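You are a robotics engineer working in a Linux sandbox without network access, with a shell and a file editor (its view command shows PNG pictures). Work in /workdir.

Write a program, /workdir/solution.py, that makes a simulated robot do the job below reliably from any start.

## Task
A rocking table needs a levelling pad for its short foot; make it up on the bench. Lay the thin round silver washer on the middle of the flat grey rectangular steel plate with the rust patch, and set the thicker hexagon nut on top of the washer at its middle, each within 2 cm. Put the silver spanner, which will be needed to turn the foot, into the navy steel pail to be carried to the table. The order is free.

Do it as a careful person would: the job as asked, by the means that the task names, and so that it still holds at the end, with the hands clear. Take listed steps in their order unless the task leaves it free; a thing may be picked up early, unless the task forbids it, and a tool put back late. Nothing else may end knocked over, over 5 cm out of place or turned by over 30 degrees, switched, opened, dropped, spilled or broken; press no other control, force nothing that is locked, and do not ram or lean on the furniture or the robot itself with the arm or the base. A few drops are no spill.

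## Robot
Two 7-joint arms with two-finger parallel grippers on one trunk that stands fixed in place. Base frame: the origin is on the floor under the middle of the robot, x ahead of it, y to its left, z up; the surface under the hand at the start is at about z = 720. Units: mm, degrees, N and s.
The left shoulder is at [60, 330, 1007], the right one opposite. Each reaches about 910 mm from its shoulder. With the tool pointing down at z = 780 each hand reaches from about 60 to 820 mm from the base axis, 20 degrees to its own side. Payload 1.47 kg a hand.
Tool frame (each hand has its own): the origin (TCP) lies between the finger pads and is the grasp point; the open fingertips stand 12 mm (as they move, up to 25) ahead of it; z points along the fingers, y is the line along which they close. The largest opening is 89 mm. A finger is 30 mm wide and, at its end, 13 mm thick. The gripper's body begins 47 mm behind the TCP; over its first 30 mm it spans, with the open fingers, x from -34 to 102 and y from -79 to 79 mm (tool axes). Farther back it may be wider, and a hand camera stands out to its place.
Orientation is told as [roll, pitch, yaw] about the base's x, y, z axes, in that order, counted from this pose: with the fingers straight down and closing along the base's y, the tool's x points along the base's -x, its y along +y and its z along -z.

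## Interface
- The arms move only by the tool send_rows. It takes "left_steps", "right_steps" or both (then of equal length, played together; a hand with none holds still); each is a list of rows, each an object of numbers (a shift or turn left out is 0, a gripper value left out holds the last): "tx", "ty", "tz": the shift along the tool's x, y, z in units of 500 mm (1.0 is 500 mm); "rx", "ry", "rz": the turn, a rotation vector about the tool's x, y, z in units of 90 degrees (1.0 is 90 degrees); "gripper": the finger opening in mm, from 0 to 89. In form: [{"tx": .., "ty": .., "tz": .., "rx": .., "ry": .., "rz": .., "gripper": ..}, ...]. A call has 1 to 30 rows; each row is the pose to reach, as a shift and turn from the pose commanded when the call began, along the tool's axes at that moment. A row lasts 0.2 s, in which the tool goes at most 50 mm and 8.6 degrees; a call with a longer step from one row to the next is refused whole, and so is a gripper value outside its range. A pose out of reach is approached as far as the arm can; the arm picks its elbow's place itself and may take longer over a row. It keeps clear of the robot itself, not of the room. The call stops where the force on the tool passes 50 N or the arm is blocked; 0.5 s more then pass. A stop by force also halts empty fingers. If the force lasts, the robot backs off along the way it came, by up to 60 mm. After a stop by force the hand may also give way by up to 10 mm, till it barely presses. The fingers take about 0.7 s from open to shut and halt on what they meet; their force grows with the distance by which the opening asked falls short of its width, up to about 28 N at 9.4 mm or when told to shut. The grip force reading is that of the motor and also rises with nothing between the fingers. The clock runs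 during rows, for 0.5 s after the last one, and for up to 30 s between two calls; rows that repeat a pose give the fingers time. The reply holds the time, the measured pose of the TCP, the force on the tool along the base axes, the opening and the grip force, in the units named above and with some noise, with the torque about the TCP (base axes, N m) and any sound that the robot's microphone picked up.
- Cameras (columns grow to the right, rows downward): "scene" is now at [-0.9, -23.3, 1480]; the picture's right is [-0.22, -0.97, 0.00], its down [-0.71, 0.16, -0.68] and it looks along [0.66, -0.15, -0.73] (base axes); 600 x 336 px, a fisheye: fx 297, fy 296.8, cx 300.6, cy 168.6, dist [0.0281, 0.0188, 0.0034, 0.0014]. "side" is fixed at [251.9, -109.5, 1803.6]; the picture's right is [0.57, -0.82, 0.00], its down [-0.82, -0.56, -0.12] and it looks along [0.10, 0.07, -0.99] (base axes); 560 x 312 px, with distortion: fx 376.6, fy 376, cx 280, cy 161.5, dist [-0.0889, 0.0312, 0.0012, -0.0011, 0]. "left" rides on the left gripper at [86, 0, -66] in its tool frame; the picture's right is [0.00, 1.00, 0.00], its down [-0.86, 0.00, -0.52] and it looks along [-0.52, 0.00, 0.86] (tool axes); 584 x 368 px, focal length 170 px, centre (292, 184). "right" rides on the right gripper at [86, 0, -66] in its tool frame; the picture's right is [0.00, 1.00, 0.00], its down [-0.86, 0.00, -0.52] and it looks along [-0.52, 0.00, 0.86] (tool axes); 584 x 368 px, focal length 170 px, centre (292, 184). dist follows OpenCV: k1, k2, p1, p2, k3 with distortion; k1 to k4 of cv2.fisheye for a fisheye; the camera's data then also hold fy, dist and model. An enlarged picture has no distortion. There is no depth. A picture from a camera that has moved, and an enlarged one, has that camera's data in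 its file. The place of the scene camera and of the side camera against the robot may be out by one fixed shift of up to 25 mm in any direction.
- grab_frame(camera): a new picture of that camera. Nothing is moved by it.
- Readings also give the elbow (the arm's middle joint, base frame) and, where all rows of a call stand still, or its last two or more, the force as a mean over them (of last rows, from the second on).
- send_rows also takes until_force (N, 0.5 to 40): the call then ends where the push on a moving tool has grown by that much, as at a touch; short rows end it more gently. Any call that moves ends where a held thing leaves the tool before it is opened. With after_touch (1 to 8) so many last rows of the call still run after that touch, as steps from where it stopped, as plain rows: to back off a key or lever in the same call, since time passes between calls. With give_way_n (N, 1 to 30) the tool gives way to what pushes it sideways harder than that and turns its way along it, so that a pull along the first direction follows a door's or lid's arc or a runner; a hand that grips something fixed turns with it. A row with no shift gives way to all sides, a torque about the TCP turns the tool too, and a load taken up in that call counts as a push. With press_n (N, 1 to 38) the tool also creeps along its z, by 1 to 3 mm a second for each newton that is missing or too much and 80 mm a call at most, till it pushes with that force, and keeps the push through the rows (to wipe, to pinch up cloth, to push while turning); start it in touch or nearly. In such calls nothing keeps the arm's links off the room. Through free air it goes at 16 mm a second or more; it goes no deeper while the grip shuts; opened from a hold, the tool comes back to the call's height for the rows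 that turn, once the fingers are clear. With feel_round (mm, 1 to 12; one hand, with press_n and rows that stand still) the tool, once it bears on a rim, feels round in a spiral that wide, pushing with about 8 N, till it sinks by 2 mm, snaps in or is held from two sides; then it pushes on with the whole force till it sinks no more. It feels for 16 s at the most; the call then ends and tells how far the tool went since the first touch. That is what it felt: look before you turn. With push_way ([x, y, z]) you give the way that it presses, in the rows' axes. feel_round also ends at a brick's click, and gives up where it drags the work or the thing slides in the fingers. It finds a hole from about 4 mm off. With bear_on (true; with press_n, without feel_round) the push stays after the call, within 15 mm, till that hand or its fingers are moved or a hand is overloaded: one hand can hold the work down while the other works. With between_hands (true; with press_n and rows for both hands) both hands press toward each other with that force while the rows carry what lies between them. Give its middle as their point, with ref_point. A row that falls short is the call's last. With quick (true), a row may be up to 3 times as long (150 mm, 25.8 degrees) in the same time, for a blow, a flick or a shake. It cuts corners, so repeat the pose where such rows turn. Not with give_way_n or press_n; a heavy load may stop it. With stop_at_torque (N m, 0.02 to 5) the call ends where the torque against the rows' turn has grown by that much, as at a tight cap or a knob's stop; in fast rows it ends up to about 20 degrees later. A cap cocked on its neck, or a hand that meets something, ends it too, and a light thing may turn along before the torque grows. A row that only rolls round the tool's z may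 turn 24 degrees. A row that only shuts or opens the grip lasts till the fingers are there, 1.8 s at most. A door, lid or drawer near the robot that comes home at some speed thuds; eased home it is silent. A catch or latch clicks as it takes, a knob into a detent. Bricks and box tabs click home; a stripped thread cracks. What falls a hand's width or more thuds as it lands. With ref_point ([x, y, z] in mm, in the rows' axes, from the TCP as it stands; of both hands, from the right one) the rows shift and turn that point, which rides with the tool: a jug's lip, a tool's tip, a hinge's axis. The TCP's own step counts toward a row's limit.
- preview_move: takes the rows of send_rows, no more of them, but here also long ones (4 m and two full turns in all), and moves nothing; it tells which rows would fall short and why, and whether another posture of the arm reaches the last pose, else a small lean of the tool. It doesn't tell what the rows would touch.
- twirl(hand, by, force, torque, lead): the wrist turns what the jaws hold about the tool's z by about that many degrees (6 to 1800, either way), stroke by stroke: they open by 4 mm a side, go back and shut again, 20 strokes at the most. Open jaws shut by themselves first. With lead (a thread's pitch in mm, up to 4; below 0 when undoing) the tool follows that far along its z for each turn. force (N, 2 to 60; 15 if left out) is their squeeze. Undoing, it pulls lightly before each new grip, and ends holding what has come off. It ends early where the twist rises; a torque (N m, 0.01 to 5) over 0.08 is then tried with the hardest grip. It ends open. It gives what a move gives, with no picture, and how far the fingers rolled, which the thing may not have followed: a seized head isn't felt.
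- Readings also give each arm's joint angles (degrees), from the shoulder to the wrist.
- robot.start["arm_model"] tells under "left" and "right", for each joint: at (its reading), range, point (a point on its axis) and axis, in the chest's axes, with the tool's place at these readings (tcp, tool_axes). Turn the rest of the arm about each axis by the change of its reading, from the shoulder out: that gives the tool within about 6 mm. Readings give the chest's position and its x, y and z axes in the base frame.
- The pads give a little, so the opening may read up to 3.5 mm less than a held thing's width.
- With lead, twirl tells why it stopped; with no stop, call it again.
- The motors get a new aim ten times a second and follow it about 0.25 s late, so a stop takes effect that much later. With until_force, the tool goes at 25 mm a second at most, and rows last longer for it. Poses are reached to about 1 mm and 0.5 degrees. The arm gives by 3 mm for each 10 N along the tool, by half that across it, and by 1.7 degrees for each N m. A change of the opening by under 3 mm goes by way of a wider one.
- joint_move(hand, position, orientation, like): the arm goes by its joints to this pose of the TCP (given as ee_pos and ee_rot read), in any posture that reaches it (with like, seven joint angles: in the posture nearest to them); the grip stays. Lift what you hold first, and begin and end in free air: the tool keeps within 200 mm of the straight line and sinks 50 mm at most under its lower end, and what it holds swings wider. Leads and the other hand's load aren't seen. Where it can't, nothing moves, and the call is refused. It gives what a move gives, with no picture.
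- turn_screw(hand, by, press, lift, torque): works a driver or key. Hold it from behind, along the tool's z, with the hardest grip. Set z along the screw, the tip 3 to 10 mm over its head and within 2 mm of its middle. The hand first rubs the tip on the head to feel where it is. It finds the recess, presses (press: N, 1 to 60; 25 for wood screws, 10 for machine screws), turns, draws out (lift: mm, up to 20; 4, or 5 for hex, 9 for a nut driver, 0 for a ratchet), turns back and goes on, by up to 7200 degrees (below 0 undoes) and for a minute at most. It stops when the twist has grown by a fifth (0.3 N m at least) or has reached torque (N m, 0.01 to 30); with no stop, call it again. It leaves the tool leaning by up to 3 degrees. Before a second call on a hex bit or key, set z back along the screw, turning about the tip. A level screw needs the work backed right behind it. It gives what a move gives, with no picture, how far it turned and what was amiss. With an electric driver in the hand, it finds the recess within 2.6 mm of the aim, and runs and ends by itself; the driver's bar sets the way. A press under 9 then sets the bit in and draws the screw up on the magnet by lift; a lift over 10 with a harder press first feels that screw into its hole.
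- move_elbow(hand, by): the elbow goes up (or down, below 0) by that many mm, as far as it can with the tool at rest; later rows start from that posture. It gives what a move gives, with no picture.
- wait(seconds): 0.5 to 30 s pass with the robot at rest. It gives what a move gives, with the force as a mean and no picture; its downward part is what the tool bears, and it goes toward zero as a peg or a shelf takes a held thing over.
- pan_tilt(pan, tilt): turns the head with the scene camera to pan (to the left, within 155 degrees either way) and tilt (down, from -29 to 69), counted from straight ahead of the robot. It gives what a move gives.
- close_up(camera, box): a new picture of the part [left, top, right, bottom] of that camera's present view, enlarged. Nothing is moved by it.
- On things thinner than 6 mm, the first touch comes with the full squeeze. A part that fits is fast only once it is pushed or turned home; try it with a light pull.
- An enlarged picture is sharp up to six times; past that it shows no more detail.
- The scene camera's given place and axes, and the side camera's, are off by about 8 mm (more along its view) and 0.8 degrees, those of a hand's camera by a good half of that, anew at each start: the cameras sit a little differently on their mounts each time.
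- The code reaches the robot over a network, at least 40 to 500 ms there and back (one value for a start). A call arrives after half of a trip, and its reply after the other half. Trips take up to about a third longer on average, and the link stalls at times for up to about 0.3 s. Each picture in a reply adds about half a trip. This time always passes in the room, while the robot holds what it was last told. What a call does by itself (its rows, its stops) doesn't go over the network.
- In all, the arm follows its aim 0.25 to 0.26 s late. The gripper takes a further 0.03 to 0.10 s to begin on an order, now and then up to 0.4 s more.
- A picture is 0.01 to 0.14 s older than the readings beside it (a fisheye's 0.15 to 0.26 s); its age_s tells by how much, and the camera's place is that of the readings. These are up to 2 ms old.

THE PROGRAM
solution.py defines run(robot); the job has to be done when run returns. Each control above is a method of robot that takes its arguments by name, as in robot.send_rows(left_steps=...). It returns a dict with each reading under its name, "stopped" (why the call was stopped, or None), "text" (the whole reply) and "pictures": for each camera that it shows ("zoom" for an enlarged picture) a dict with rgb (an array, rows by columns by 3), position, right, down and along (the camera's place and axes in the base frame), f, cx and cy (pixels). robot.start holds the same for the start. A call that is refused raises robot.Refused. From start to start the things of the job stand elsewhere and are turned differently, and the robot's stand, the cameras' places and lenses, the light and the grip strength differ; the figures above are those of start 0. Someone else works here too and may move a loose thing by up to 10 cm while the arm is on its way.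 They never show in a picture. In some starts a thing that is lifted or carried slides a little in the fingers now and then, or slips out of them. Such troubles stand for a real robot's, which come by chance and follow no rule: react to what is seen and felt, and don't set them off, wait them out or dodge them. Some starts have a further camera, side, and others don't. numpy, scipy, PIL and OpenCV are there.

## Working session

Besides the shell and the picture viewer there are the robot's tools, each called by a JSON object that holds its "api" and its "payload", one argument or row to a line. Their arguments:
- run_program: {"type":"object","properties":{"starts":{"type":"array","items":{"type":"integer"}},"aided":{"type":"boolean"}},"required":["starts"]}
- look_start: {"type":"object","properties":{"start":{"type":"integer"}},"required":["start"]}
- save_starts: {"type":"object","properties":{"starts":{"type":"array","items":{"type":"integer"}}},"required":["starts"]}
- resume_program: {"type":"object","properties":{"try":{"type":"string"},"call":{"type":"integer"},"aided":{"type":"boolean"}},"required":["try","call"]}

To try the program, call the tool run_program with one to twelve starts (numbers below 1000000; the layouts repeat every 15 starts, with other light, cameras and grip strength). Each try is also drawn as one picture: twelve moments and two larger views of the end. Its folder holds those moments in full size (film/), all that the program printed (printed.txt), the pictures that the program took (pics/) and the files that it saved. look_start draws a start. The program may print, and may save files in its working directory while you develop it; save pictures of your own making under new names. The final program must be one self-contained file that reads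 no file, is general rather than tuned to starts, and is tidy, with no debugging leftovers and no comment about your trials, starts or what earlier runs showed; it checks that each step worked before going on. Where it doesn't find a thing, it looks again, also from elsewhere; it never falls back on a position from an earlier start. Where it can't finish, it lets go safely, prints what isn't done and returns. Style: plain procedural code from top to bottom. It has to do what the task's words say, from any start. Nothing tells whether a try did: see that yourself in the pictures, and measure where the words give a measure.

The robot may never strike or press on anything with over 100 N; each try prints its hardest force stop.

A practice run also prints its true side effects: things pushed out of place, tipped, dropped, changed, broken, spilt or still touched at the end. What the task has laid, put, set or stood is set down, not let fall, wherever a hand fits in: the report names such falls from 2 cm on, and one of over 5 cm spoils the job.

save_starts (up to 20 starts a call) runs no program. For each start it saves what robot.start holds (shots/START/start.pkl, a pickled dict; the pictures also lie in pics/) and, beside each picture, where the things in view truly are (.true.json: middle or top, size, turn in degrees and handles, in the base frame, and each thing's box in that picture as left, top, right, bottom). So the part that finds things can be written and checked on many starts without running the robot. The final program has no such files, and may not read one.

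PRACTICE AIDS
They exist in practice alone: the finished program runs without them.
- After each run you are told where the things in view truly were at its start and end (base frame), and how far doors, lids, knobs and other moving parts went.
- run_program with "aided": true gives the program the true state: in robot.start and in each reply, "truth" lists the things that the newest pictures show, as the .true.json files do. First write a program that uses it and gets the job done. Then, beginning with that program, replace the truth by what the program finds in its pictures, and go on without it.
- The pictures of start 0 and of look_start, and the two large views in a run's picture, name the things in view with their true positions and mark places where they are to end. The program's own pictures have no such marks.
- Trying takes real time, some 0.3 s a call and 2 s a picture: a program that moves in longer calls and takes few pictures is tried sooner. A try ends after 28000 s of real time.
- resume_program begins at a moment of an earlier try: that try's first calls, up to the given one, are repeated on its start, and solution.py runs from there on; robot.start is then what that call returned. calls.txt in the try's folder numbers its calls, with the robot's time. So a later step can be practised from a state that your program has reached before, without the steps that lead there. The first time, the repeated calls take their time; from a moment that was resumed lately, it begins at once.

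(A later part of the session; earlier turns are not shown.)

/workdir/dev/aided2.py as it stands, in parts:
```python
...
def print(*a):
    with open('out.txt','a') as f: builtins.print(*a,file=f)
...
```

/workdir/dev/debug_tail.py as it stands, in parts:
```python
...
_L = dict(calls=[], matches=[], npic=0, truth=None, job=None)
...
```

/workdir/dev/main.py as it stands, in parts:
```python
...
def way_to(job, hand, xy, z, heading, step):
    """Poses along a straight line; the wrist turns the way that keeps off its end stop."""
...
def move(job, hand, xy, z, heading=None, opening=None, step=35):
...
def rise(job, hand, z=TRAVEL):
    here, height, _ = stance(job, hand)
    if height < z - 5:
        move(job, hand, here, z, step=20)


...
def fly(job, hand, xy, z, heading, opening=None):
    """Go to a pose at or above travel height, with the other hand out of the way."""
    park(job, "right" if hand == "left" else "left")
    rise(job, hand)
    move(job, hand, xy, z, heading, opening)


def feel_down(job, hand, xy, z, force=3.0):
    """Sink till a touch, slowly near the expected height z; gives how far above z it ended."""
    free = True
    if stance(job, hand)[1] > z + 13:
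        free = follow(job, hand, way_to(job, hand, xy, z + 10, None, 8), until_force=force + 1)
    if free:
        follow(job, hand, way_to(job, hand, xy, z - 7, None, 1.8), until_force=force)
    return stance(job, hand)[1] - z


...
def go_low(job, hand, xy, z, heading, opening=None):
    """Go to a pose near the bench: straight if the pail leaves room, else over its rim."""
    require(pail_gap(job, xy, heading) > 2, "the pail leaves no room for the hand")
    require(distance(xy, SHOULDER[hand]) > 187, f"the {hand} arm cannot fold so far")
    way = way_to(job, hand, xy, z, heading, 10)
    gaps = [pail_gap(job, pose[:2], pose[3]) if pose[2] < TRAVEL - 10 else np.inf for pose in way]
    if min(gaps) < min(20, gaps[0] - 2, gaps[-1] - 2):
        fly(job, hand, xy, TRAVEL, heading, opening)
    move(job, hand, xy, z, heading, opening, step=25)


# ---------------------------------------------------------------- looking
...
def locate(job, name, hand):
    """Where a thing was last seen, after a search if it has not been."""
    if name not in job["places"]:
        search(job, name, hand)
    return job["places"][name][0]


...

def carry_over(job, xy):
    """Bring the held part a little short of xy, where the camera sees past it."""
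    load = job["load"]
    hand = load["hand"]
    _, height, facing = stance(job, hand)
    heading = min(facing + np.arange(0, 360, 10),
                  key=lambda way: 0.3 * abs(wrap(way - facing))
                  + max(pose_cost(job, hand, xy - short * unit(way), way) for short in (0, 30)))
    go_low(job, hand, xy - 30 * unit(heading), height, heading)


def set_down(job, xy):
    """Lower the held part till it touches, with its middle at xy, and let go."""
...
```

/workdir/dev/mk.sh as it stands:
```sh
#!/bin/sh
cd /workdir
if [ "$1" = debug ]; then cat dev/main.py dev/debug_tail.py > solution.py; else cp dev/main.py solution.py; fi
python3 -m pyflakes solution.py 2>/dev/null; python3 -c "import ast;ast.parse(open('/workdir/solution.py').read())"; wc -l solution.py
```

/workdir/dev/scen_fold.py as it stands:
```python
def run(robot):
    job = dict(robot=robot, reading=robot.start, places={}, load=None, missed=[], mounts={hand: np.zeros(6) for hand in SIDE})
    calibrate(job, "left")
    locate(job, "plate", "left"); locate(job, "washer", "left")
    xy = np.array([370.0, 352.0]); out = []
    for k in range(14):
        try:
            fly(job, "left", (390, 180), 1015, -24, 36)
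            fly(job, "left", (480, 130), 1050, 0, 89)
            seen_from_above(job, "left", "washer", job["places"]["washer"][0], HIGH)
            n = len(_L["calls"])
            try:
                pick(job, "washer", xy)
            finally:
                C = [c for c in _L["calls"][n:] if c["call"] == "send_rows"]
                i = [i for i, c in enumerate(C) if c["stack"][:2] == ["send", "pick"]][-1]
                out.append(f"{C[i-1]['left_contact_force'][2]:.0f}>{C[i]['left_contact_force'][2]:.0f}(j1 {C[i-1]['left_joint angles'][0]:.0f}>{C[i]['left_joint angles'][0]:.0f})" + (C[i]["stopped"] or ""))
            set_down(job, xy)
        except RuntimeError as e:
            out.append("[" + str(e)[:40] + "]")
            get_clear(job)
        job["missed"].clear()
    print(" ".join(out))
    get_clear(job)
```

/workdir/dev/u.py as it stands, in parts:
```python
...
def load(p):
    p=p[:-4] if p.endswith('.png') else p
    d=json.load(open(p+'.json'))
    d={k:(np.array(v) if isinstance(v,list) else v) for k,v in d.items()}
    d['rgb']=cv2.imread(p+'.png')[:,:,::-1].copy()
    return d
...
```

{"api": "run_program", "payload": {
  "starts": [303,3,48,63],
  "aided": true
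}}

```text
start 303: the program ran to its end; ended at 481 s after 301 calls; force stops 0; side effects: none; picture: runs/041_start303/film.png
truly, at the start (base frame, mm): washer middle [370.0, 352.0, 721.0], turned -54.0 degrees; steel hanger plate middle [437.0, 166.0, 722.0], turned -70.0 degrees; nut middle [322.0, 180.0, 724.0], turned -14.0 degrees; spanner middle [268.0, -28.0, 724.0], turned 137.0 degrees; navy steel pail middle [467.0, -165.0, 795.0], turned 2.0 degrees; chrome heat shield middle [625.0, 285.0, 728.0], turned -76.0 degrees
truly, at the end (base frame, mm): washer middle [369.0, 352.0, 721.0], turned -45.0 degrees; steel hanger plate middle [437.0, 166.0, 722.0], turned -70.0 degrees; nut middle [322.0, 180.0, 724.0], turned -14.0 degrees; spanner middle [268.0, -28.0, 724.0], turned 137.0 degrees; navy steel pail middle [467.0, -165.0, 795.0], turned 2.0 degrees; chrome heat shield middle [625.0, 285.0, 728.0], turned -76.0 degrees
1>10(j1 51>51) 1>5(j1 87>87) 1>7(j1 84>84) 0>5(j1 82>82) 0>4(j1 81>81) 1>7(j1 80>80) 1>5(j1 79>79) -0>6(j1 79>79) 0>5(j1 78>78) -0>3(j1 78>78) -0>5(j1 78>78) 1>6(j1 77>78) 0>5(j1 77>77) 1>6(j1 77>77)

start 3: the program ran to its end; ended at 513 s after 301 calls; force stops 1, the hardest at 50 N; side effects: none; picture: runs/041_start3/film.png
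truly, at the start (base frame, mm): washer middle [370.0, 352.0, 721.0], turned -54.0 degrees; steel hanger plate middle [437.0, 166.0, 722.0], turned -70.0 degrees; nut middle [322.0, 180.0, 724.0], turned -14.0 degrees; spanner middle [268.0, -28.0, 724.0], turned 137.0 degrees; navy steel pail middle [467.0, -165.0, 795.0], turned 2.0 degrees; chrome heat shield middle [625.0, 285.0, 728.0], turned -76.0 degrees
truly, at the end (base frame, mm): washer middle [373.0, 352.0, 721.0], turned -45.0 degrees; steel hanger plate middle [437.0, 166.0, 722.0], turned -70.0 degrees; nut middle [322.0, 180.0, 724.0], turned -14.0 degrees; spanner middle [268.0, -28.0, 724.0], turned 137.0 degrees; navy steel pail middle [467.0, -165.0, 795.0], turned 2.0 degrees; chrome heat shield middle [625.0, 285.0, 728.0], turned -76.0 degrees
2>16(j1 96>96) 1>8(j1 51>51) 1>8(j1 88>87) -0>4(j1 84>84) -1>7(j1 82>82) -0>6(j1 80>81) 1>7(j1 80>80) -1>6(j1 80>80) -1>4(j1 79>79) 0>6(j1 79>79) -0>3(j1 78>78) 1>6(j1 78>78) 1>4(j1 78>78) 1>6(j1 77>77)

start 48: the program ran to its end; ended at 453 s after 301 calls; force stops 1, the hardest at 50 N; side effects: none; picture: runs/041_start48/film.png
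truly, at the start (base frame, mm): washer middle [370.0, 352.0, 721.0], turned -54.0 degrees; steel hanger plate middle [437.0, 166.0, 722.0], turned -70.0 degrees; nut middle [322.0, 180.0, 724.0], turned -14.0 degrees; spanner middle [268.0, -28.0, 724.0], turned 137.0 degrees; navy steel pail middle [467.0, -165.0, 795.0], turned 2.0 degrees; chrome heat shield middle [625.0, 285.0, 728.0], turned -76.0 degrees
truly, at the end (base frame, mm): washer middle [369.0, 352.0, 721.0], turned -75.0 degrees; steel hanger plate middle [437.0, 166.0, 722.0], turned -70.0 degrees; nut middle [322.0, 180.0, 724.0], turned -14.0 degrees; spanner middle [268.0, -28.0, 724.0], turned 137.0 degrees; navy steel pail middle [467.0, -165.0, 795.0], turned 2.0 degrees; chrome heat shield middle [625.0, 285.0, 728.0], turned -76.0 degrees
-0>10(j1 51>51) 0>6(j1 51>51) 0>12(j1 92>93) 1>10(j1 88>88) 0>8(j1 84>84) 1>7(j1 82>82) 1>5(j1 80>80) 0>6(j1 80>80) 2>3(j1 80>79) 0>4(j1 79>79) 0>6(j1 78>78) 0>6(j1 78>78) 0>5(j1 78>78) 1>6(j1 77>77)

start 63: the program ran to its end; ended at 494 s after 290 calls; force stops 0; side effects: none; picture: runs/041_start63/film.png
truly, at the start (base frame, mm): washer middle [370.0, 352.0, 721.0], turned -54.0 degrees; steel hanger plate middle [437.0, 166.0, 722.0], turned -70.0 degrees; nut middle [322.0, 180.0, 724.0], turned -14.0 degrees; spanner middle [268.0, -28.0, 724.0], turned 137.0 degrees; navy steel pail middle [467.0, -165.0, 795.0], turned 2.0 degrees
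truly, at the end (base frame, mm): washer middle [369.0, 353.0, 721.0], turned -45.0 degrees; steel hanger plate middle [437.0, 166.0, 722.0], turned -70.0 degrees; nut middle [322.0, 180.0, 724.0], turned -14.0 degrees; spanner middle [268.0, -28.0, 724.0], turned 137.0 degrees; navy steel pail middle [467.0, -165.0, 795.0], turned 2.0 degrees; chrome heat shield middle [625.0, 285.0, 728.0], turned -76.0 degrees
0>6(j1 65>64) 1>15(j1 100>101) 1>12(j1 94>93) 0>8(j1 89>88) 2>7(j1 84>84) -0>3(j1 83>83) 1>6(j1 82>82) 1>7(j1 80>80) 1>6(j1 80>80) 1>3(j1 78>78) 0>4(j1 79>79) -0>5(j1 78>78) 1>3(j1 78>78) 1>2(j1 78>78)
```

```bash
cd /workdir; python3 - <<'E'
import pickle,numpy as np,glob,collections
for d in ('041_start3','041_start48'):
    L=pickle.load(open(f'/workdir/runs/{d}/debug.pkl','rb'))
    C=[c for c in L['calls'] if c['call']=='send_rows']
    print(collections.Counter((c['stopped'] or '')[18:90] for c in C))
    for i,c in enumerate(C):
        if c['stopped'] and 'changed by' not in c['stopped']:
            for c in C[i-2:i+3]: print(c['time'],np.round(c['left_ee_pos'],1),np.round(c['left_ee_rot'],1),np.round(c['left_joint angles']),c['left_contact_force'],c['stack'][2:4],c['opts'].get('until_force'),c['opts']['left_steps'][0],c['stopped'])
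E
```

```text
Counter({'': 183, 'left hand): the force on the tool changed by as much as was asked; the c': 28, 'left hand): the force on the tool passed its limit at 50 N (the readings': 1})
144.2 [367.2 352.3 772.8] [   0.     0.  -179.9] [ 71. -25. -84. 159. -49.  34.  31.] [0.0, 0.5, 0.4] ['move', 'pick'] None 4 None
146.0 [370.5 352.3 753.5] [   0.     0.  -179.9] [ 83. -21. -97. 158. -49.  28.  31.] [-0.3, 0.4, 0.6] ['move', 'set_down'] None 2 None
148.1 [369.9 352.6 745. ] [   0.     0.  -179.9] [  88.  -21. -103.  158.  -51.   26.   32.] [-0.1, 0.1, -0.6] ['feel_down', 'set_down'] 2.5 9 stopped in row 7 (left hand): the force on the tool passed its limit at 50 N (the readings are from after the stop); the commanded pose is now the measured one
149.7 [369.9 352.6 745. ] [   0.     0.  -179.9] [  88.  -21. -103.  158.  -51.   26.   32.] [-0.2, 0.7, 0.0] ['set_down', 'run'] None 3 None
151.4 [370.5 352.9 771. ] [   0.     0.  -179.9] [ 73. -23. -86. 158. -47.  33.  30.] [0.2, -0.4, -0.3] ['move', 'let_go'] None 4 None
Counter({'': 183, 'left hand): the force on the tool changed by as much as was asked; the c': 28, 'left hand): the force on the tool passed its limit at 50 N (the readings': 1})
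160.0 [369.2 352.2 773.1] [  0.    0.  179.9] [ 71. -24. -84. 158. -47.  34.  30.] [-0.2, 0.0, -0.9] ['move', 'pick'] None 4 None
161.3 [370.6 351.9 753.6] [  0.    0.  179.9] [ 83. -20. -97. 158. -48.  28.  30.] [0.2, -1.3, 0.2] ['move', 'set_down'] None 2 None
163.3 [370.4 351.3 745.7] [  0.    0.  179.9] [  89.  -20. -103.  158.  -49.   26.   31.] [-0.5, 0.0, 0.3] ['feel_down', 'set_down'] 2.5 9 stopped in row 7 (left hand): the force on the tool passed its limit at 50 N (the readings are from after the stop); the commanded pose is now the measured one
164.7 [370.3 351.4 745.6] [  0.   0. 180.] [  89.  -20. -103.  158.  -49.   26.   31.] [0.2, -0.2, -0.3] ['set_down', 'run'] None 3 None
166.2 [370.5 351.3 769.7] [  0.    0.  179.9] [ 73. -22. -86. 158. -46.  32.  29.] [-0.2, -0.4, -0.4] ['move', 'let_go'] None 4 None
```

```bash
cd /workdir; cat > dev/q19.py <<'E'
import sys,glob,pickle,numpy as np
rows=[]
for p in sorted(glob.glob(sys.argv[1])):
    try: L=pickle.load(open(p,'rb'))
    except Exception: continue
    hov=None
    for c in L['calls']:
        if c['call'] not in('send_rows','move_elbow'): continue
        if 'go_low' in c['stack'][:4]: hov=c
        if c['stack'][:2]==['send','pick'] and hov:
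            h='left' if 'left_steps' in c['opts'] else 'right'
            if c['opts'][h+'_steps'][1]['gripper']!=20 or abs(c['opts'][h+'_steps'][1]['tz']*500-1)>.01: continue
            j=np.array(c[h+'_joint angles']);j0=np.array(hov[h+'_joint angles'])
            d=np.hypot(c[h+'_ee_pos'][0]-60,abs(c[h+'_ee_pos'][1])-330)
            rows.append((c[h+'_contact_force'][2],d,j[1],j[2],j[5],j0[1],j0[2],hov[h+'_elbow'][2]))
R=np.array(rows);print(len(R))
s=np.hypot(np.sin(np.radians(R[:,2])),np.cos(np.radians(R[:,3])))
for a,b in zip([0,.35,.42,.5,.55,.6,.7,.8,.9],[.35,.42,.5,.55,.6,.7,.8,.9,2]):
    k=(s>=a)&(s<b)
    if k.any(): print(a,b,k.sum(),'F mean %.1f max %.1f'%(R[k,0].mean(),R[k,0].max()),'d',np.percentile(R[k,1],[0,50,100]).round(),'hover j2',np.percentile(R[k,5],[0,50,100]).round(),'|j3|',np.percentile(abs(R[k,6]),[0,50,100]).round(),'elbow',np.percentile(R[k,7],[0,100]).round())
E
python3 dev/q19.py 'runs/0[234]*/debug.pkl'; python3 -c "
import pickle;s=pickle.load(open('/workdir/shots/0/start.pkl','rb'))
for j in s['arm_model']['left']['joints'] if 'joints' in s['arm_model']['left'] else s['arm_model']['left']: print(j)"
```

```text
198
0 0.35 1 F mean 10.3 max 10.3 d [278. 278. 278.] hover j2 [-35. -35. -35.] |j3| [69. 69. 69.] elbow [1257. 1257.]
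0.35 0.42 10 F mean 14.3 max 16.5 d [311. 312. 313.] hover j2 [-25. -23. -21.] |j3| [66. 69. 73.] elbow [1277. 1289.]
0.42 0.5 10 F mean 8.7 max 14.4 d [233. 311. 314.] hover j2 [-42. -30. -16.] |j3| [53. 71. 78.] elbow [1237. 1299.]
0.5 0.55 3 F mean 6.6 max 9.8 d [222. 292. 341.] hover j2 [-44. -25. -19.] |j3| [50. 55. 84.] elbow [1238. 1295.]
0.55 0.6 4 F mean 5.6 max 8.0 d [310. 311. 311.] hover j2 [-40. -38. -37.] |j3| [80. 80. 81.] elbow [1236. 1246.]
0.6 0.7 14 F mean 6.8 max 11.0 d [211. 312. 343.] hover j2 [-56. -42.  -5.] |j3| [46. 70. 82.] elbow [1192. 1304.]
0.7 0.8 13 F mean 5.3 max 7.8 d [278. 313. 412.] hover j2 [-52. -13.  34.] |j3| [34. 69. 83.] elbow [1191. 1302.]
0.8 0.9 39 F mean 5.4 max 9.9 d [199. 312. 458.] hover j2 [-69. -16.  20.] |j3| [ 24.  44. 142.] elbow [1128. 1304.]
0.9 2 104 F mean 4.8 max 7.2 d [266. 313. 479.] hover j2 [-98. -16.  20.] |j3| [  0.  40. 151.] elbow [ 976. 1308.]
at
range
point
axis
slides
tcp
tool_axes
```

```bash
cd /workdir; python3 - <<'E'
p='/workdir/dev/main.py';s=open(p).read()
def rep(old,new):
    global s
    assert s.count(old)==1,old; s=s.replace(old,new)
rep('''def feel_down(job, hand, xy, z, force=3.0):''','''def ease_elbow(job, hand):
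    """Swing the elbow out if the upper arm is upright and twisted: so bent, the arm hardly gives."""
    _, lean, twist = job["reading"][hand + "_joint angles"][:3]
    too_high = job["reading"][hand + "_elbow"][2] - 1225
    if abs(lean) < 38 and abs(twist) > 50 and too_high > 10:
        job["reading"] = job["robot"].move_elbow(hand=hand, by=-too_high)


def feel_down(job, hand, xy, z, force=3.0):''')
rep("way_to(job, hand, xy, z - 7, None, 1.8)","way_to(job, hand, xy, z - 7, None, 1.2)")
rep('''    move(job, hand, xy, z, heading, opening, step=25)
''','''    move(job, hand, xy, z, heading, opening, step=25)
    ease_elbow(job, hand)
''')
open(p,'w').write(s)
p='/workdir/dev/scen_fold.py';s=open(p).read()
rep('''    xy = np.array([370.0, 352.0]); out = []
    for k in range(14):
        try:
''','''    out = []
    for k, xy in enumerate(np.array([(370, 352), (370, 352), (365, 300), (350, 250), (340, 210), (335, 255), (320, 180), (380, 330), (400, 300), (300, 300), (290, 240), (370, 352.)])):
        try:
            rise(job, "left")
            job["reading"] = robot.joint_move(hand="left", position=[400, 150, 1000], orientation=[0, 0, 0], like=[96, -35, -56, 128, -29, 76, -126])
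            fly(job, "left", (380, 220), 950, -100, 89); fly(job, "left", (400, 100), 960, -10, 89)
''')
rep('''            set_down(job, xy)
''','''            carry_over(job, xy)
            set_down(job, xy)
''')
rep('''(j1 {C[i-1]['left_joint angles'][0]:.0f}>{C[i]['left_joint angles'][0]:.0f})"''','''({C[i]['left_joint angles'][1]:.0f},{C[i]['left_joint angles'][2]:.0f})" + "E" * any(c["call"] == "move_elbow" for c in _L["calls"][n:])''')
open(p,'w').write(s)
E
cat dev/main.py dev/scen_fold.py dev/debug_tail.py > solution.py
```

```text
(no output)
```

{"api": "run_program", "payload": {
  "starts": [303,3,48,63],
  "aided": true
}}

```text
start 303: the program ran to its end; ended at 571 s after 310 calls; force stops 1, the hardest at 50 N; side effects: none; picture: runs/042_start303/film.png
truly, at the start (base frame, mm): washer middle [370.0, 352.0, 721.0], turned -54.0 degrees; steel hanger plate middle [437.0, 166.0, 722.0], turned -70.0 degrees; nut middle [322.0, 180.0, 724.0], turned -14.0 degrees; spanner middle [268.0, -28.0, 724.0], turned 137.0 degrees; navy steel pail middle [467.0, -165.0, 795.0], turned 2.0 degrees; chrome heat shield middle [625.0, 285.0, 728.0], turned -76.0 degrees
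truly, at the end (base frame, mm): washer middle [371.0, 351.0, 721.0], turned -53.0 degrees; steel hanger plate middle [437.0, 166.0, 722.0], turned -70.0 degrees; nut middle [320.0, 174.0, 724.0], turned -20.0 degrees; spanner middle [268.0, -28.0, 724.0], turned 137.0 degrees; navy steel pail middle [467.0, -165.0, 795.0], turned 2.0 degrees; chrome heat shield middle [625.0, 285.0, 728.0], turned -76.0 degrees
1>6(-39,-99)E 1>7(-39,-99)E 0>6(-42,-99)E 1>8(-38,-99)E 0>6(1,-54) -0>-0(1,-44) [the fingers did not get hold of the wash] 1>9(2,-43) [something is in the way of the washer] -1>8(2,-43) 1>5(-41,-100)E 2>7(-40,-103)E 0>4(-34,-86)E -0>6(-10,-45)

start 3: the program ran to its end; ended at 613 s after 323 calls; force stops 0; side effects: none; picture: runs/042_start3/film.png
truly, at the start (base frame, mm): washer middle [370.0, 352.0, 721.0], turned -54.0 degrees; steel hanger plate middle [437.0, 166.0, 722.0], turned -70.0 degrees; nut middle [322.0, 180.0, 724.0], turned -14.0 degrees; spanner middle [268.0, -28.0, 724.0], turned 137.0 degrees; navy steel pail middle [467.0, -165.0, 795.0], turned 2.0 degrees; chrome heat shield middle [625.0, 285.0, 728.0], turned -76.0 degrees
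truly, at the end (base frame, mm): washer middle [371.0, 351.0, 721.0], turned -58.0 degrees; steel hanger plate middle [437.0, 166.0, 722.0], turned -70.0 degrees; nut middle [320.0, 175.0, 724.0], turned -20.0 degrees; spanner middle [268.0, -28.0, 724.0], turned 137.0 degrees; navy steel pail middle [467.0, -165.0, 795.0], turned 2.0 degrees; chrome heat shield middle [625.0, 285.0, 728.0], turned -76.0 degrees
-0>7(-38,-99)E 1>5(-22,-87)E 0>7(-38,-99)E 1>4(-38,-99)E -0>11(1,-54) 0>-0(0,-44) [the fingers did not get hold of the wash] 1>12(2,-43) [something is in the way of the washer] 1>10(2,-44) 0>3(-41,-100)E [the left hand stopped in row 3 (left han] 1>7(-40,-102)E 1>9(-32,-85)E 1>6(-10,-46)

start 48: the program ran to its end; ended at 560 s after 327 calls; force stops 0; side effects: none; picture: runs/042_start48/film.png
truly, at the start (base frame, mm): washer middle [370.0, 352.0, 721.0], turned -54.0 degrees; steel hanger plate middle [437.0, 166.0, 722.0], turned -70.0 degrees; nut middle [322.0, 180.0, 724.0], turned -14.0 degrees; spanner middle [268.0, -28.0, 724.0], turned 137.0 degrees; navy steel pail middle [467.0, -165.0, 795.0], turned 2.0 degrees; chrome heat shield middle [625.0, 285.0, 728.0], turned -76.0 degrees
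truly, at the end (base frame, mm): washer middle [369.0, 352.0, 721.0], turned -45.0 degrees; steel hanger plate middle [437.0, 166.0, 722.0], turned -70.0 degrees; nut middle [320.0, 176.0, 724.0], turned -20.0 degrees; spanner middle [268.0, -28.0, 724.0], turned 137.0 degrees; navy steel pail middle [467.0, -165.0, 795.0], turned 2.0 degrees; chrome heat shield middle [625.0, 285.0, 728.0], turned -76.0 degrees
0>8(-36,-88)E 0>3(-39,-99)E 0>7(-38,-99)E 0>8(-38,-98)E 1>14(1,-53) 2>9(2,-44) 0>12(-3,-56) [something is in the way of the washer] 0>11(-3,-57) 0>7(-38,-101)E -0>5(-40,-103)E -0>5(-34,-86)E 1>6(-10,-45)

start 63: the program ran to its end; ended at 586 s after 311 calls; force stops 0; side effects: none; picture: runs/042_start63/film.png
truly, at the start (base frame, mm): washer middle [370.0, 352.0, 721.0], turned -54.0 degrees; steel hanger plate middle [437.0, 166.0, 722.0], turned -70.0 degrees; nut middle [322.0, 180.0, 724.0], turned -14.0 degrees; spanner middle [268.0, -28.0, 724.0], turned 137.0 degrees; navy steel pail middle [467.0, -165.0, 795.0], turned 2.0 degrees
truly, at the end (base frame, mm): washer middle [370.0, 353.0, 721.0], turned -53.0 degrees; steel hanger plate middle [437.0, 166.0, 722.0], turned -70.0 degrees; nut middle [320.0, 173.0, 724.0], turned -20.0 degrees; spanner middle [268.0, -28.0, 724.0], turned 137.0 degrees; navy steel pail middle [467.0, -165.0, 795.0], turned 2.0 degrees; chrome heat shield middle [625.0, 285.0, 728.0], turned -76.0 degrees
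1>7(-38,-99)E 1>3(-39,-99)E 0>3(-38,-99)E -0>7(-39,-98)E 2>5(1,-54) -1>0(0,-42) [the fingers did not get hold of the wash] -0>13(2,-43) [something is in the way of the washer] 0>4(1,-43) -0>4(-40,-101)E 0>7(-43,-102)E -1>9(-14,-59) 2>5(-10,-46)
```

```bash
cd /workdir; python3 - <<'E'
import pickle,numpy as np
def show(c): print(c['time'],np.round(c['left_ee_pos'],1),np.round(c['left_ee_rot'],1),np.round(c['left_joint angles']),np.round(c['left_elbow']),np.round(c['left_contact_force']),c['left_width'],c['stack'][1:3],(c['stopped'] or '')[11:75])
for d in ('042_start303','042_start63'):
    L=pickle.load(open(f'/workdir/runs/{d}/debug.pkl','rb'))
    C=[c for c in L['calls'] if c['call'] in('send_rows','move_elbow')]
    P=[i for i,c in enumerate(C) if c['stack'][:2]==['send','pick']]
    print(d)
    for c in C[P[4]-3:P[4]+1]+C[P[5]-4:P[5]+2]: show(c)
    for i,c in enumerate(C):
        if c['stopped'] and '50 N' in c['stopped']:
            print('stop')
            for c in C[i-2:i+2]: show(c)
    i=[i for i,c in enumerate(C) if c['call']=='move_elbow'][0]
    print('elbow');show(C[i-1]);show(C[i])
E
python3 -c "
import pickle;s=pickle.load(open('/workdir/shots/0/start.pkl','rb'))
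m=s['arm_model']['left']
for k in m: print(k,m[k])"
```

```text
042_start303
234.3 [350.8 251.9 794.4] [ -0.5  -0.4 159.8] [ 59. -16. -49. 162. -24.  32.  12.] [  68.  390. 1299.] [ 0. -0. -1.] 35.5 ['follow', 'move'] 
237.1 [350.6 249.  754.9] [  0.3   0.4 159.8] [ 69.  -3. -55. 164.  -8.  18.   1.] [ 105.  336. 1301.] [ 0. -0. -0.] 35.5 ['follow', 'feel_down'] 
240.1 [350.5 249.8 744.7] [-1.000e-01  3.000e-01  1.598e+02] [ 71.   1. -54. 164.   3.  16.  -7.] [ 111.  312. 1297.] [-0. -1.  0.] 35.5 ['follow', 'feel_down'] row 11 (left hand): the force on the tool changed by as much as 
244.0 [351.2 249.7 745. ] [0.000e+00 1.000e-01 1.595e+02] [ 71.   1. -54. 163.   4.  16.  -8.] [ 112.  307. 1299.] [0. 2. 6.] 24.2 ['pick', 'run'] 
273.9 [298.3 226.  934.9] [  0.3  -0.3 156.7] [ 54. -47. -27. 157. -21.  69.  19.] [ -28.  492. 1241.] [-0. -0.  0.] 35.7 ['follow', 'move'] 
276.3 [339.2 210.5 794.6] [-5.0e-01 -1.0e-01  1.6e+02] [ 61. -14. -41. 162. -19.  30.  17.] [  74.  374. 1302.] [-1.  1.  0.] 35.7 ['follow', 'move'] 
279.1 [339.9 209.  754.6] [  0.    0.2 160. ] [ 67.  -2. -45. 163.  -4.  18.   6.] [ 107.  320. 1303.] [-0. -1.  0.] 35.7 ['follow', 'feel_down'] 
281.2 [340.4 208.6 749. ] [  0.2  -0.2 160. ] [ 68.   0. -44. 162.   2.  18.   2.] [ 108.  307. 1300.] [ 0. -0. -0.] 35.7 ['follow', 'feel_down'] row 7 (left hand): the force on the tool changed by as much as w
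284.3 [340.3 208.4 748.1] [  0.2  -0.2 160. ] [ 68.   1. -44. 162.   2.  17.   2.] [ 111.  304. 1301.] [-1.  1. -0.] 19.5 ['pick', 'run'] 
285.9 [340.3 208.4 748.1] [  0.2  -0.2 160. ] [ 68.   1. -44. 162.   2.  17.   2.] [ 111.  304. 1301.] [-0. -0. -1.] 30.2 ['let_go', 'put_back'] 
stop
513.5 [259.4 245.4 774.3] [-1.000e-01  0.000e+00  1.703e+02] [ 68. -42. -65. 175. -60.  44.  52.] [  36.  515. 1241.] [-0.  0. -1.] 23.0 ['follow', 'move'] 
515.3 [290.8 238.9 752.9] [  0.    0.  170.3] [ 84. -28. -79. 169. -61.  32.  53.] [  97.  462. 1274.] [ 0.  0. -0.] 23.0 ['follow', 'move'] 
517.7 [291.1 239.4 745.2] [  0.    0.  170.3] [ 87. -25. -83. 168. -61.  28.  53.] [ 105.  450. 1275.] [ 1. -1.  0.] 23.0 ['follow', 'feel_down'] row 9 (left hand): the force on the tool passed its limit at 50 
519.2 [291.1 239.3 745.2] [  0.    0.  170.3] [ 87. -25. -83. 168. -61.  28.  53.] [ 105.  450. 1275.] [-0.  0.  0.] 33.9 ['let_go', 'set_down'] 
elbow
58.9 [368.4 352.6 794.8] [   0.3   -0.3 -179.7] [ 54. -19. -64. 160. -32.  34.  19.] [  52.  420. 1291.] [-0.  0. -1.] 35.5 ['follow', 'move'] 
60.4 [368.5 352.3 794.6] [ 3.000e-01 -1.000e-01 -1.797e+02] [ 70. -43. -81. 156. -60.  51.  39.] [  39.  533. 1226.] [-0. -0. -1.] 35.5 ['go_low', 'reach_round'] 
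042_start63
244.3 [347.6 251.  794.4] [1.000e-01 3.000e-01 1.602e+02] [ 58. -17. -48. 163. -25.  31.  13.] [  66.  396. 1294.] [-0.  0.  0.] 35.4 ['follow', 'move'] 
247.2 [348.7 248.9 753.9] [ -0.2  -0.2 160.2] [ 68.  -3. -54. 163.  -8.  19.   2.] [ 103.  333. 1300.] [0. 0. 0.] 35.4 ['follow', 'feel_down'] 
250.1 [348.4 248.8 744.7] [1.000e-01 0.000e+00 1.602e+02] [ 70.   1. -54. 164.   3.  16.  -7.] [ 113.  310. 1300.] [-1. -0.  2.] 35.4 ['follow', 'feel_down'] row 10 (left hand): the force on the tool changed by as much as 
253.4 [348.8 248.4 745.3] [  0.    0.  160.1] [ 70.   1. -54. 164.   2.  16.  -6.] [ 114.  314. 1301.] [0. 1. 5.] 23.9 ['pick', 'run'] 
284.3 [295.4 225.3 935.4] [-1.00e-01 -3.00e-01  1.56e+02] [ 54. -48. -26. 157. -21.  69.  19.] [ -29.  494. 1239.] [-1. -0.  1.] 35.6 ['follow', 'move'] 
286.8 [337.2 205.8 796.9] [-1.0e-01 -1.0e-01  1.6e+02] [ 59. -14. -39. 162. -18.  31.  17.] [  71.  372. 1300.] [-0. -0.  1.] 35.6 ['follow', 'move'] 
289.7 [336.1 208.  752.8] [-1.0e-01  1.0e-01  1.6e+02] [ 65.  -2. -42. 163.  -4.  18.   7.] [ 106.  316. 1304.] [-0.  1.  1.] 35.6 ['follow', 'feel_down'] 
291.7 [336.2 207.5 748.9] [  0.4   0.3 159.9] [ 65.  -0. -42. 163.   0.  17.   3.] [ 108.  312. 1301.] [ 1.  1. -1.] 35.6 ['follow', 'feel_down'] row 6 (left hand): the force on the tool changed by as much as w
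295.1 [337.4 208.4 747.7] [  0.4   0.2 160. ] [ 65.   0. -42. 163.   2.  16.   2.] [ 110.  310. 1299.] [-0.  0.  0.] 20.4 ['pick', 'run'] 
296.7 [337.4 208.4 747.7] [  0.4   0.2 160. ] [ 65.   0. -42. 163.   2.  16.   2.] [ 110.  310. 1299.] [ 1.  1. -0.] 31.4 ['let_go', 'put_back'] 
elbow
59.1 [371.8 354.4 794.7] [   0.    -0.2 -179.8] [ 54. -18. -64. 159. -31.  33.  18.] [  56.  412. 1293.] [-0.  1.  0.] 36.2 ['follow', 'move'] 
60.6 [371.7 354.5 794.6] [ 1.000e-01  1.000e-01 -1.798e+02] [ 70. -42. -82. 156. -59.  50.  38.] [  43.  523. 1232.] [ 2.  0. -0.] 36.2 ['go_low', 'reach_round'] 
at [45.81, -24.1, -11.28, 114.1, -4.58, 89.58, -144.49]
range [[-175.0, 175.0], [-116.0, 118.0], [-175.0, 175.0], [-3.0, 181.0], [-175.0, 175.0], [-95.0, 178.0], [-175.0, 175.0]]
point [[60.0, 330.0, 0.0], [60.0, 330.0, 0.0], [-23.4, 415.8, 267.5], [16.7, 389.2, 288.5], [299.5, 194.9, 363.3], [299.5, 194.9, 363.3], [361.4, 150.8, 266.3]]
axis [[0.0, 0.0, -1.0], [0.717, 0.6971, 0.0], [0.2846, -0.2927, -0.9129], [0.5787, 0.8116, -0.0798], [-0.8139, 0.581, 0.0072], [0.581, 0.8139, 0.0], [0.0, 0.0001, 1.0]]
slides [False, False, False, False, False, False, False]
tcp [361.4, 150.8, 116.5]
tool_axes [[-1.0, 0.0003, 0.0], [0.0003, 1.0, -0.0001], [0.0, -0.0001, -1.0]]
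```

```bash
cd /workdir; python3 - <<'E'
p='/workdir/dev/main.py';s=open(p).read()
def rep(old,new):
    global s
    assert s.count(old)==1,old; s=s.replace(old,new)
rep('''    move(job, hand, xy, z, heading, opening, step=25)
    ease_elbow(job, hand)
''','''    move(job, hand, xy, z, heading, opening, step=25)
''')
rep('''    free = True
    if stance''','''    ease_elbow(job, hand)
    free = True
    if stance''')
rep("abs(twist) > 50 and","abs(twist) > 45 and")
open(p,'w').write(s)
p='/workdir/dev/scen_fold.py';s=open(p).read()
rep('locate(job, "washer", "left")','locate(job, "washer", "left"); locate(job, "nut", "left")')
rep("(340, 210), (335, 255), (320, 180),","(345, 225), (335, 255), (370, 352), (290, 240),")
open(p,'w').write(s)
E
cat dev/main.py dev/scen_fold.py dev/debug_tail.py > solution.py
```

```text
(no output)
```

{"api": "run_program", "payload": {
  "starts": [303,3,48,63,78,93],
  "aided": true
}}

```text
start 303: the program ran to its end; ended at 651 s after 348 calls; force stops 0; side effects: none; picture: runs/043_start303/film.png
truly, at the start (base frame, mm): washer middle [370.0, 352.0, 721.0], turned -54.0 degrees; steel hanger plate middle [437.0, 166.0, 722.0], turned -70.0 degrees; nut middle [322.0, 180.0, 724.0], turned -14.0 degrees; spanner middle [268.0, -28.0, 724.0], turned 137.0 degrees; navy steel pail middle [467.0, -165.0, 795.0], turned 2.0 degrees; chrome heat shield middle [625.0, 285.0, 728.0], turned -76.0 degrees
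truly, at the end (base frame, mm): washer middle [370.0, 351.0, 721.0], turned -54.0 degrees; steel hanger plate middle [437.0, 166.0, 722.0], turned -70.0 degrees; nut middle [322.0, 180.0, 724.0], turned -14.0 degrees; spanner middle [268.0, -28.0, 724.0], turned 137.0 degrees; navy steel pail middle [467.0, -165.0, 795.0], turned 2.0 degrees; chrome heat shield middle [625.0, 285.0, 728.0], turned -76.0 degrees
-0>8(-39,-99)E -0>6(-42,-99)E 1>7(-38,-99)E -0>7(-38,-98)E 0>8(-39,-98)E -0>12(1,-47) 0>9(-37,-95)E 0>6(-38,-99)E 0>8(-10,-45) 0>7(-41,-100)E -0>6(-40,-103)E -0>9(-33,-86)E 0>7(-10,-45)

start 3: the program ran to its end; ended at 658 s after 347 calls; force stops 0; side effects: none; picture: runs/043_start3/film.png
truly, at the start (base frame, mm): washer middle [370.0, 352.0, 721.0], turned -54.0 degrees; steel hanger plate middle [437.0, 166.0, 722.0], turned -70.0 degrees; nut middle [322.0, 180.0, 724.0], turned -14.0 degrees; spanner middle [268.0, -28.0, 724.0], turned 137.0 degrees; navy steel pail middle [467.0, -165.0, 795.0], turned 2.0 degrees; chrome heat shield middle [625.0, 285.0, 728.0], turned -76.0 degrees
truly, at the end (base frame, mm): washer middle [370.0, 353.0, 721.0], turned -56.0 degrees; steel hanger plate middle [437.0, 166.0, 722.0], turned -70.0 degrees; nut middle [322.0, 180.0, 724.0], turned -14.0 degrees; spanner middle [268.0, -28.0, 724.0], turned 137.0 degrees; navy steel pail middle [467.0, -165.0, 795.0], turned 2.0 degrees; chrome heat shield middle [625.0, 285.0, 728.0], turned -76.0 degrees
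1>7(-42,-99)E -0>5(-38,-99)E 1>4(-39,-99)E 0>7(-39,-98)E 0>7(-40,-98)E 1>11(2,-48) 0>7(-40,-95)E 0>6(-42,-98)E 1>7(-10,-44) 0>6(-42,-100)E 0>6(-43,-103)E 0>5(-29,-84)E 0>5(-10,-45)

start 48: the program ran to its end; ended at 647 s after 376 calls; force stops 0; side effects: none; picture: runs/043_start48/film.png
truly, at the start (base frame, mm): washer middle [370.0, 352.0, 721.0], turned -54.0 degrees; steel hanger plate middle [437.0, 166.0, 722.0], turned -70.0 degrees; nut middle [322.0, 180.0, 724.0], turned -14.0 degrees; spanner middle [268.0, -28.0, 724.0], turned 137.0 degrees; navy steel pail middle [467.0, -165.0, 795.0], turned 2.0 degrees; chrome heat shield middle [625.0, 285.0, 728.0], turned -76.0 degrees
truly, at the end (base frame, mm): washer middle [368.0, 353.0, 721.0], turned -55.0 degrees; steel hanger plate middle [437.0, 166.0, 722.0], turned -70.0 degrees; nut middle [322.0, 180.0, 724.0], turned -14.0 degrees; spanner middle [268.0, -28.0, 724.0], turned 137.0 degrees; navy steel pail middle [467.0, -165.0, 795.0], turned 2.0 degrees; chrome heat shield middle [625.0, 285.0, 728.0], turned -76.0 degrees
1>6(-39,-99)E 0>5(-28,-92)E -0>7(-38,-99)E 1>8(-39,-98)E 1>8(-39,-97)E 0>5(2,-47) 0>8(-38,-95)E 0>3(-40,-99)E -1>5(-10,-46) 1>5(-42,-100)E -1>7(-41,-103)E -0>9(-30,-84)E 1>7(-10,-47)

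start 63: the program ran to its end; ended at 672 s after 357 calls; force stops 0; side effects: none; picture: runs/043_start63/film.png
truly, at the start (base frame, mm): washer middle [370.0, 352.0, 721.0], turned -54.0 degrees; steel hanger plate middle [437.0, 166.0, 722.0], turned -70.0 degrees; nut middle [322.0, 180.0, 724.0], turned -14.0 degrees; spanner middle [268.0, -28.0, 724.0], turned 137.0 degrees; navy steel pail middle [467.0, -165.0, 795.0], turned 2.0 degrees
truly, at the end (base frame, mm): washer middle [369.0, 352.0, 721.0], turned -55.0 degrees; steel hanger plate middle [437.0, 166.0, 722.0], turned -70.0 degrees; nut middle [322.0, 180.0, 724.0], turned -14.0 degrees; spanner middle [268.0, -28.0, 724.0], turned 137.0 degrees; navy steel pail middle [467.0, -165.0, 795.0], turned 2.0 degrees; chrome heat shield middle [625.0, 285.0, 728.0], turned -76.0 degrees
0>6(-42,-99)E 1>7(-38,-99)E 1>7(-42,-98)E 0>6(-42,-98)E 0>8(-39,-97)E -0>4(1,-47) 0>8(-36,-95)E 0>5(-39,-99)E 1>2(-10,-46) 1>6(-41,-100)E -0>7(-40,-103)E 0>11(-28,-84)E 1>4(-10,-44)

start 78: the program ran to its end; ended at 585 s after 364 calls; force stops 0; side effects: none; picture: runs/043_start78/film.png
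truly, at the start (base frame, mm): washer middle [370.0, 352.0, 721.0], turned -54.0 degrees; steel hanger plate middle [437.0, 166.0, 722.0], turned -70.0 degrees; nut middle [322.0, 180.0, 724.0], turned -14.0 degrees; spanner middle [268.0, -28.0, 724.0], turned 137.0 degrees; navy steel pail middle [467.0, -165.0, 795.0], turned 2.0 degrees
truly, at the end (base frame, mm): washer middle [369.0, 353.0, 721.0], turned -65.0 degrees; steel hanger plate middle [437.0, 166.0, 722.0], turned -70.0 degrees; nut middle [322.0, 180.0, 724.0], turned -14.0 degrees; spanner middle [268.0, -28.0, 724.0], turned 137.0 degrees; navy steel pail middle [467.0, -165.0, 795.0], turned 2.0 degrees; chrome heat shield middle [625.0, 285.0, 728.0], turned -76.0 degrees
0>6(-39,-99)E 0>5(-39,-99)E 0>6(-38,-99)E 1>7(-40,-98)E 0>8(-39,-97)E 1>13(2,-46) 0>8(-37,-95)E [the left hand stopped in row 5 (left han] 1>4(-36,-94)E 0>6(-10,-46) 0>6(-41,-100)E -0>3(-40,-103)E 1>10(-29,-84)E 0>8(-10,-46)

start 93: the program ran to its end; ended at 575 s after 355 calls; force stops 0; side effects: none; picture: runs/043_start93/film.png
truly, at the start (base frame, mm): washer middle [370.0, 352.0, 721.0], turned -54.0 degrees; steel hanger plate middle [437.0, 166.0, 722.0], turned -70.0 degrees; nut middle [322.0, 180.0, 724.0], turned -14.0 degrees; spanner middle [268.0, -28.0, 724.0], turned 137.0 degrees; navy steel pail middle [467.0, -165.0, 795.0], turned 2.0 degrees
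truly, at the end (base frame, mm): washer middle [292.0, 255.0, 721.0], turned -65.0 degrees; steel hanger plate middle [437.0, 166.0, 722.0], turned -70.0 degrees; nut middle [322.0, 180.0, 724.0], turned -14.0 degrees; spanner middle [268.0, -28.0, 724.0], turned 137.0 degrees; navy steel pail middle [467.0, -165.0, 795.0], turned 2.0 degrees; chrome heat shield middle [625.0, 285.0, 728.0], turned -76.0 degrees
0>7(-38,-99)E 0>5(-39,-99)E 1>6(-38,-99)E -1>7(-38,-99)E -0>7(-40,-98)E 1>10(2,-47) 1>7(-37,-95)E 2>3(-38,-99)E 0>7(-10,-46) -0>7(-42,-100)E -1>7(-40,-104)E 1>9(-34,-86)E -1>3(-10,-46) [the left hand stopped in row 6 (left han]
```

```bash
cd /workdir; cp dev/main.py dev/main_v5.py; dev/mk.sh debug
```

```text
1005 solution.py
```

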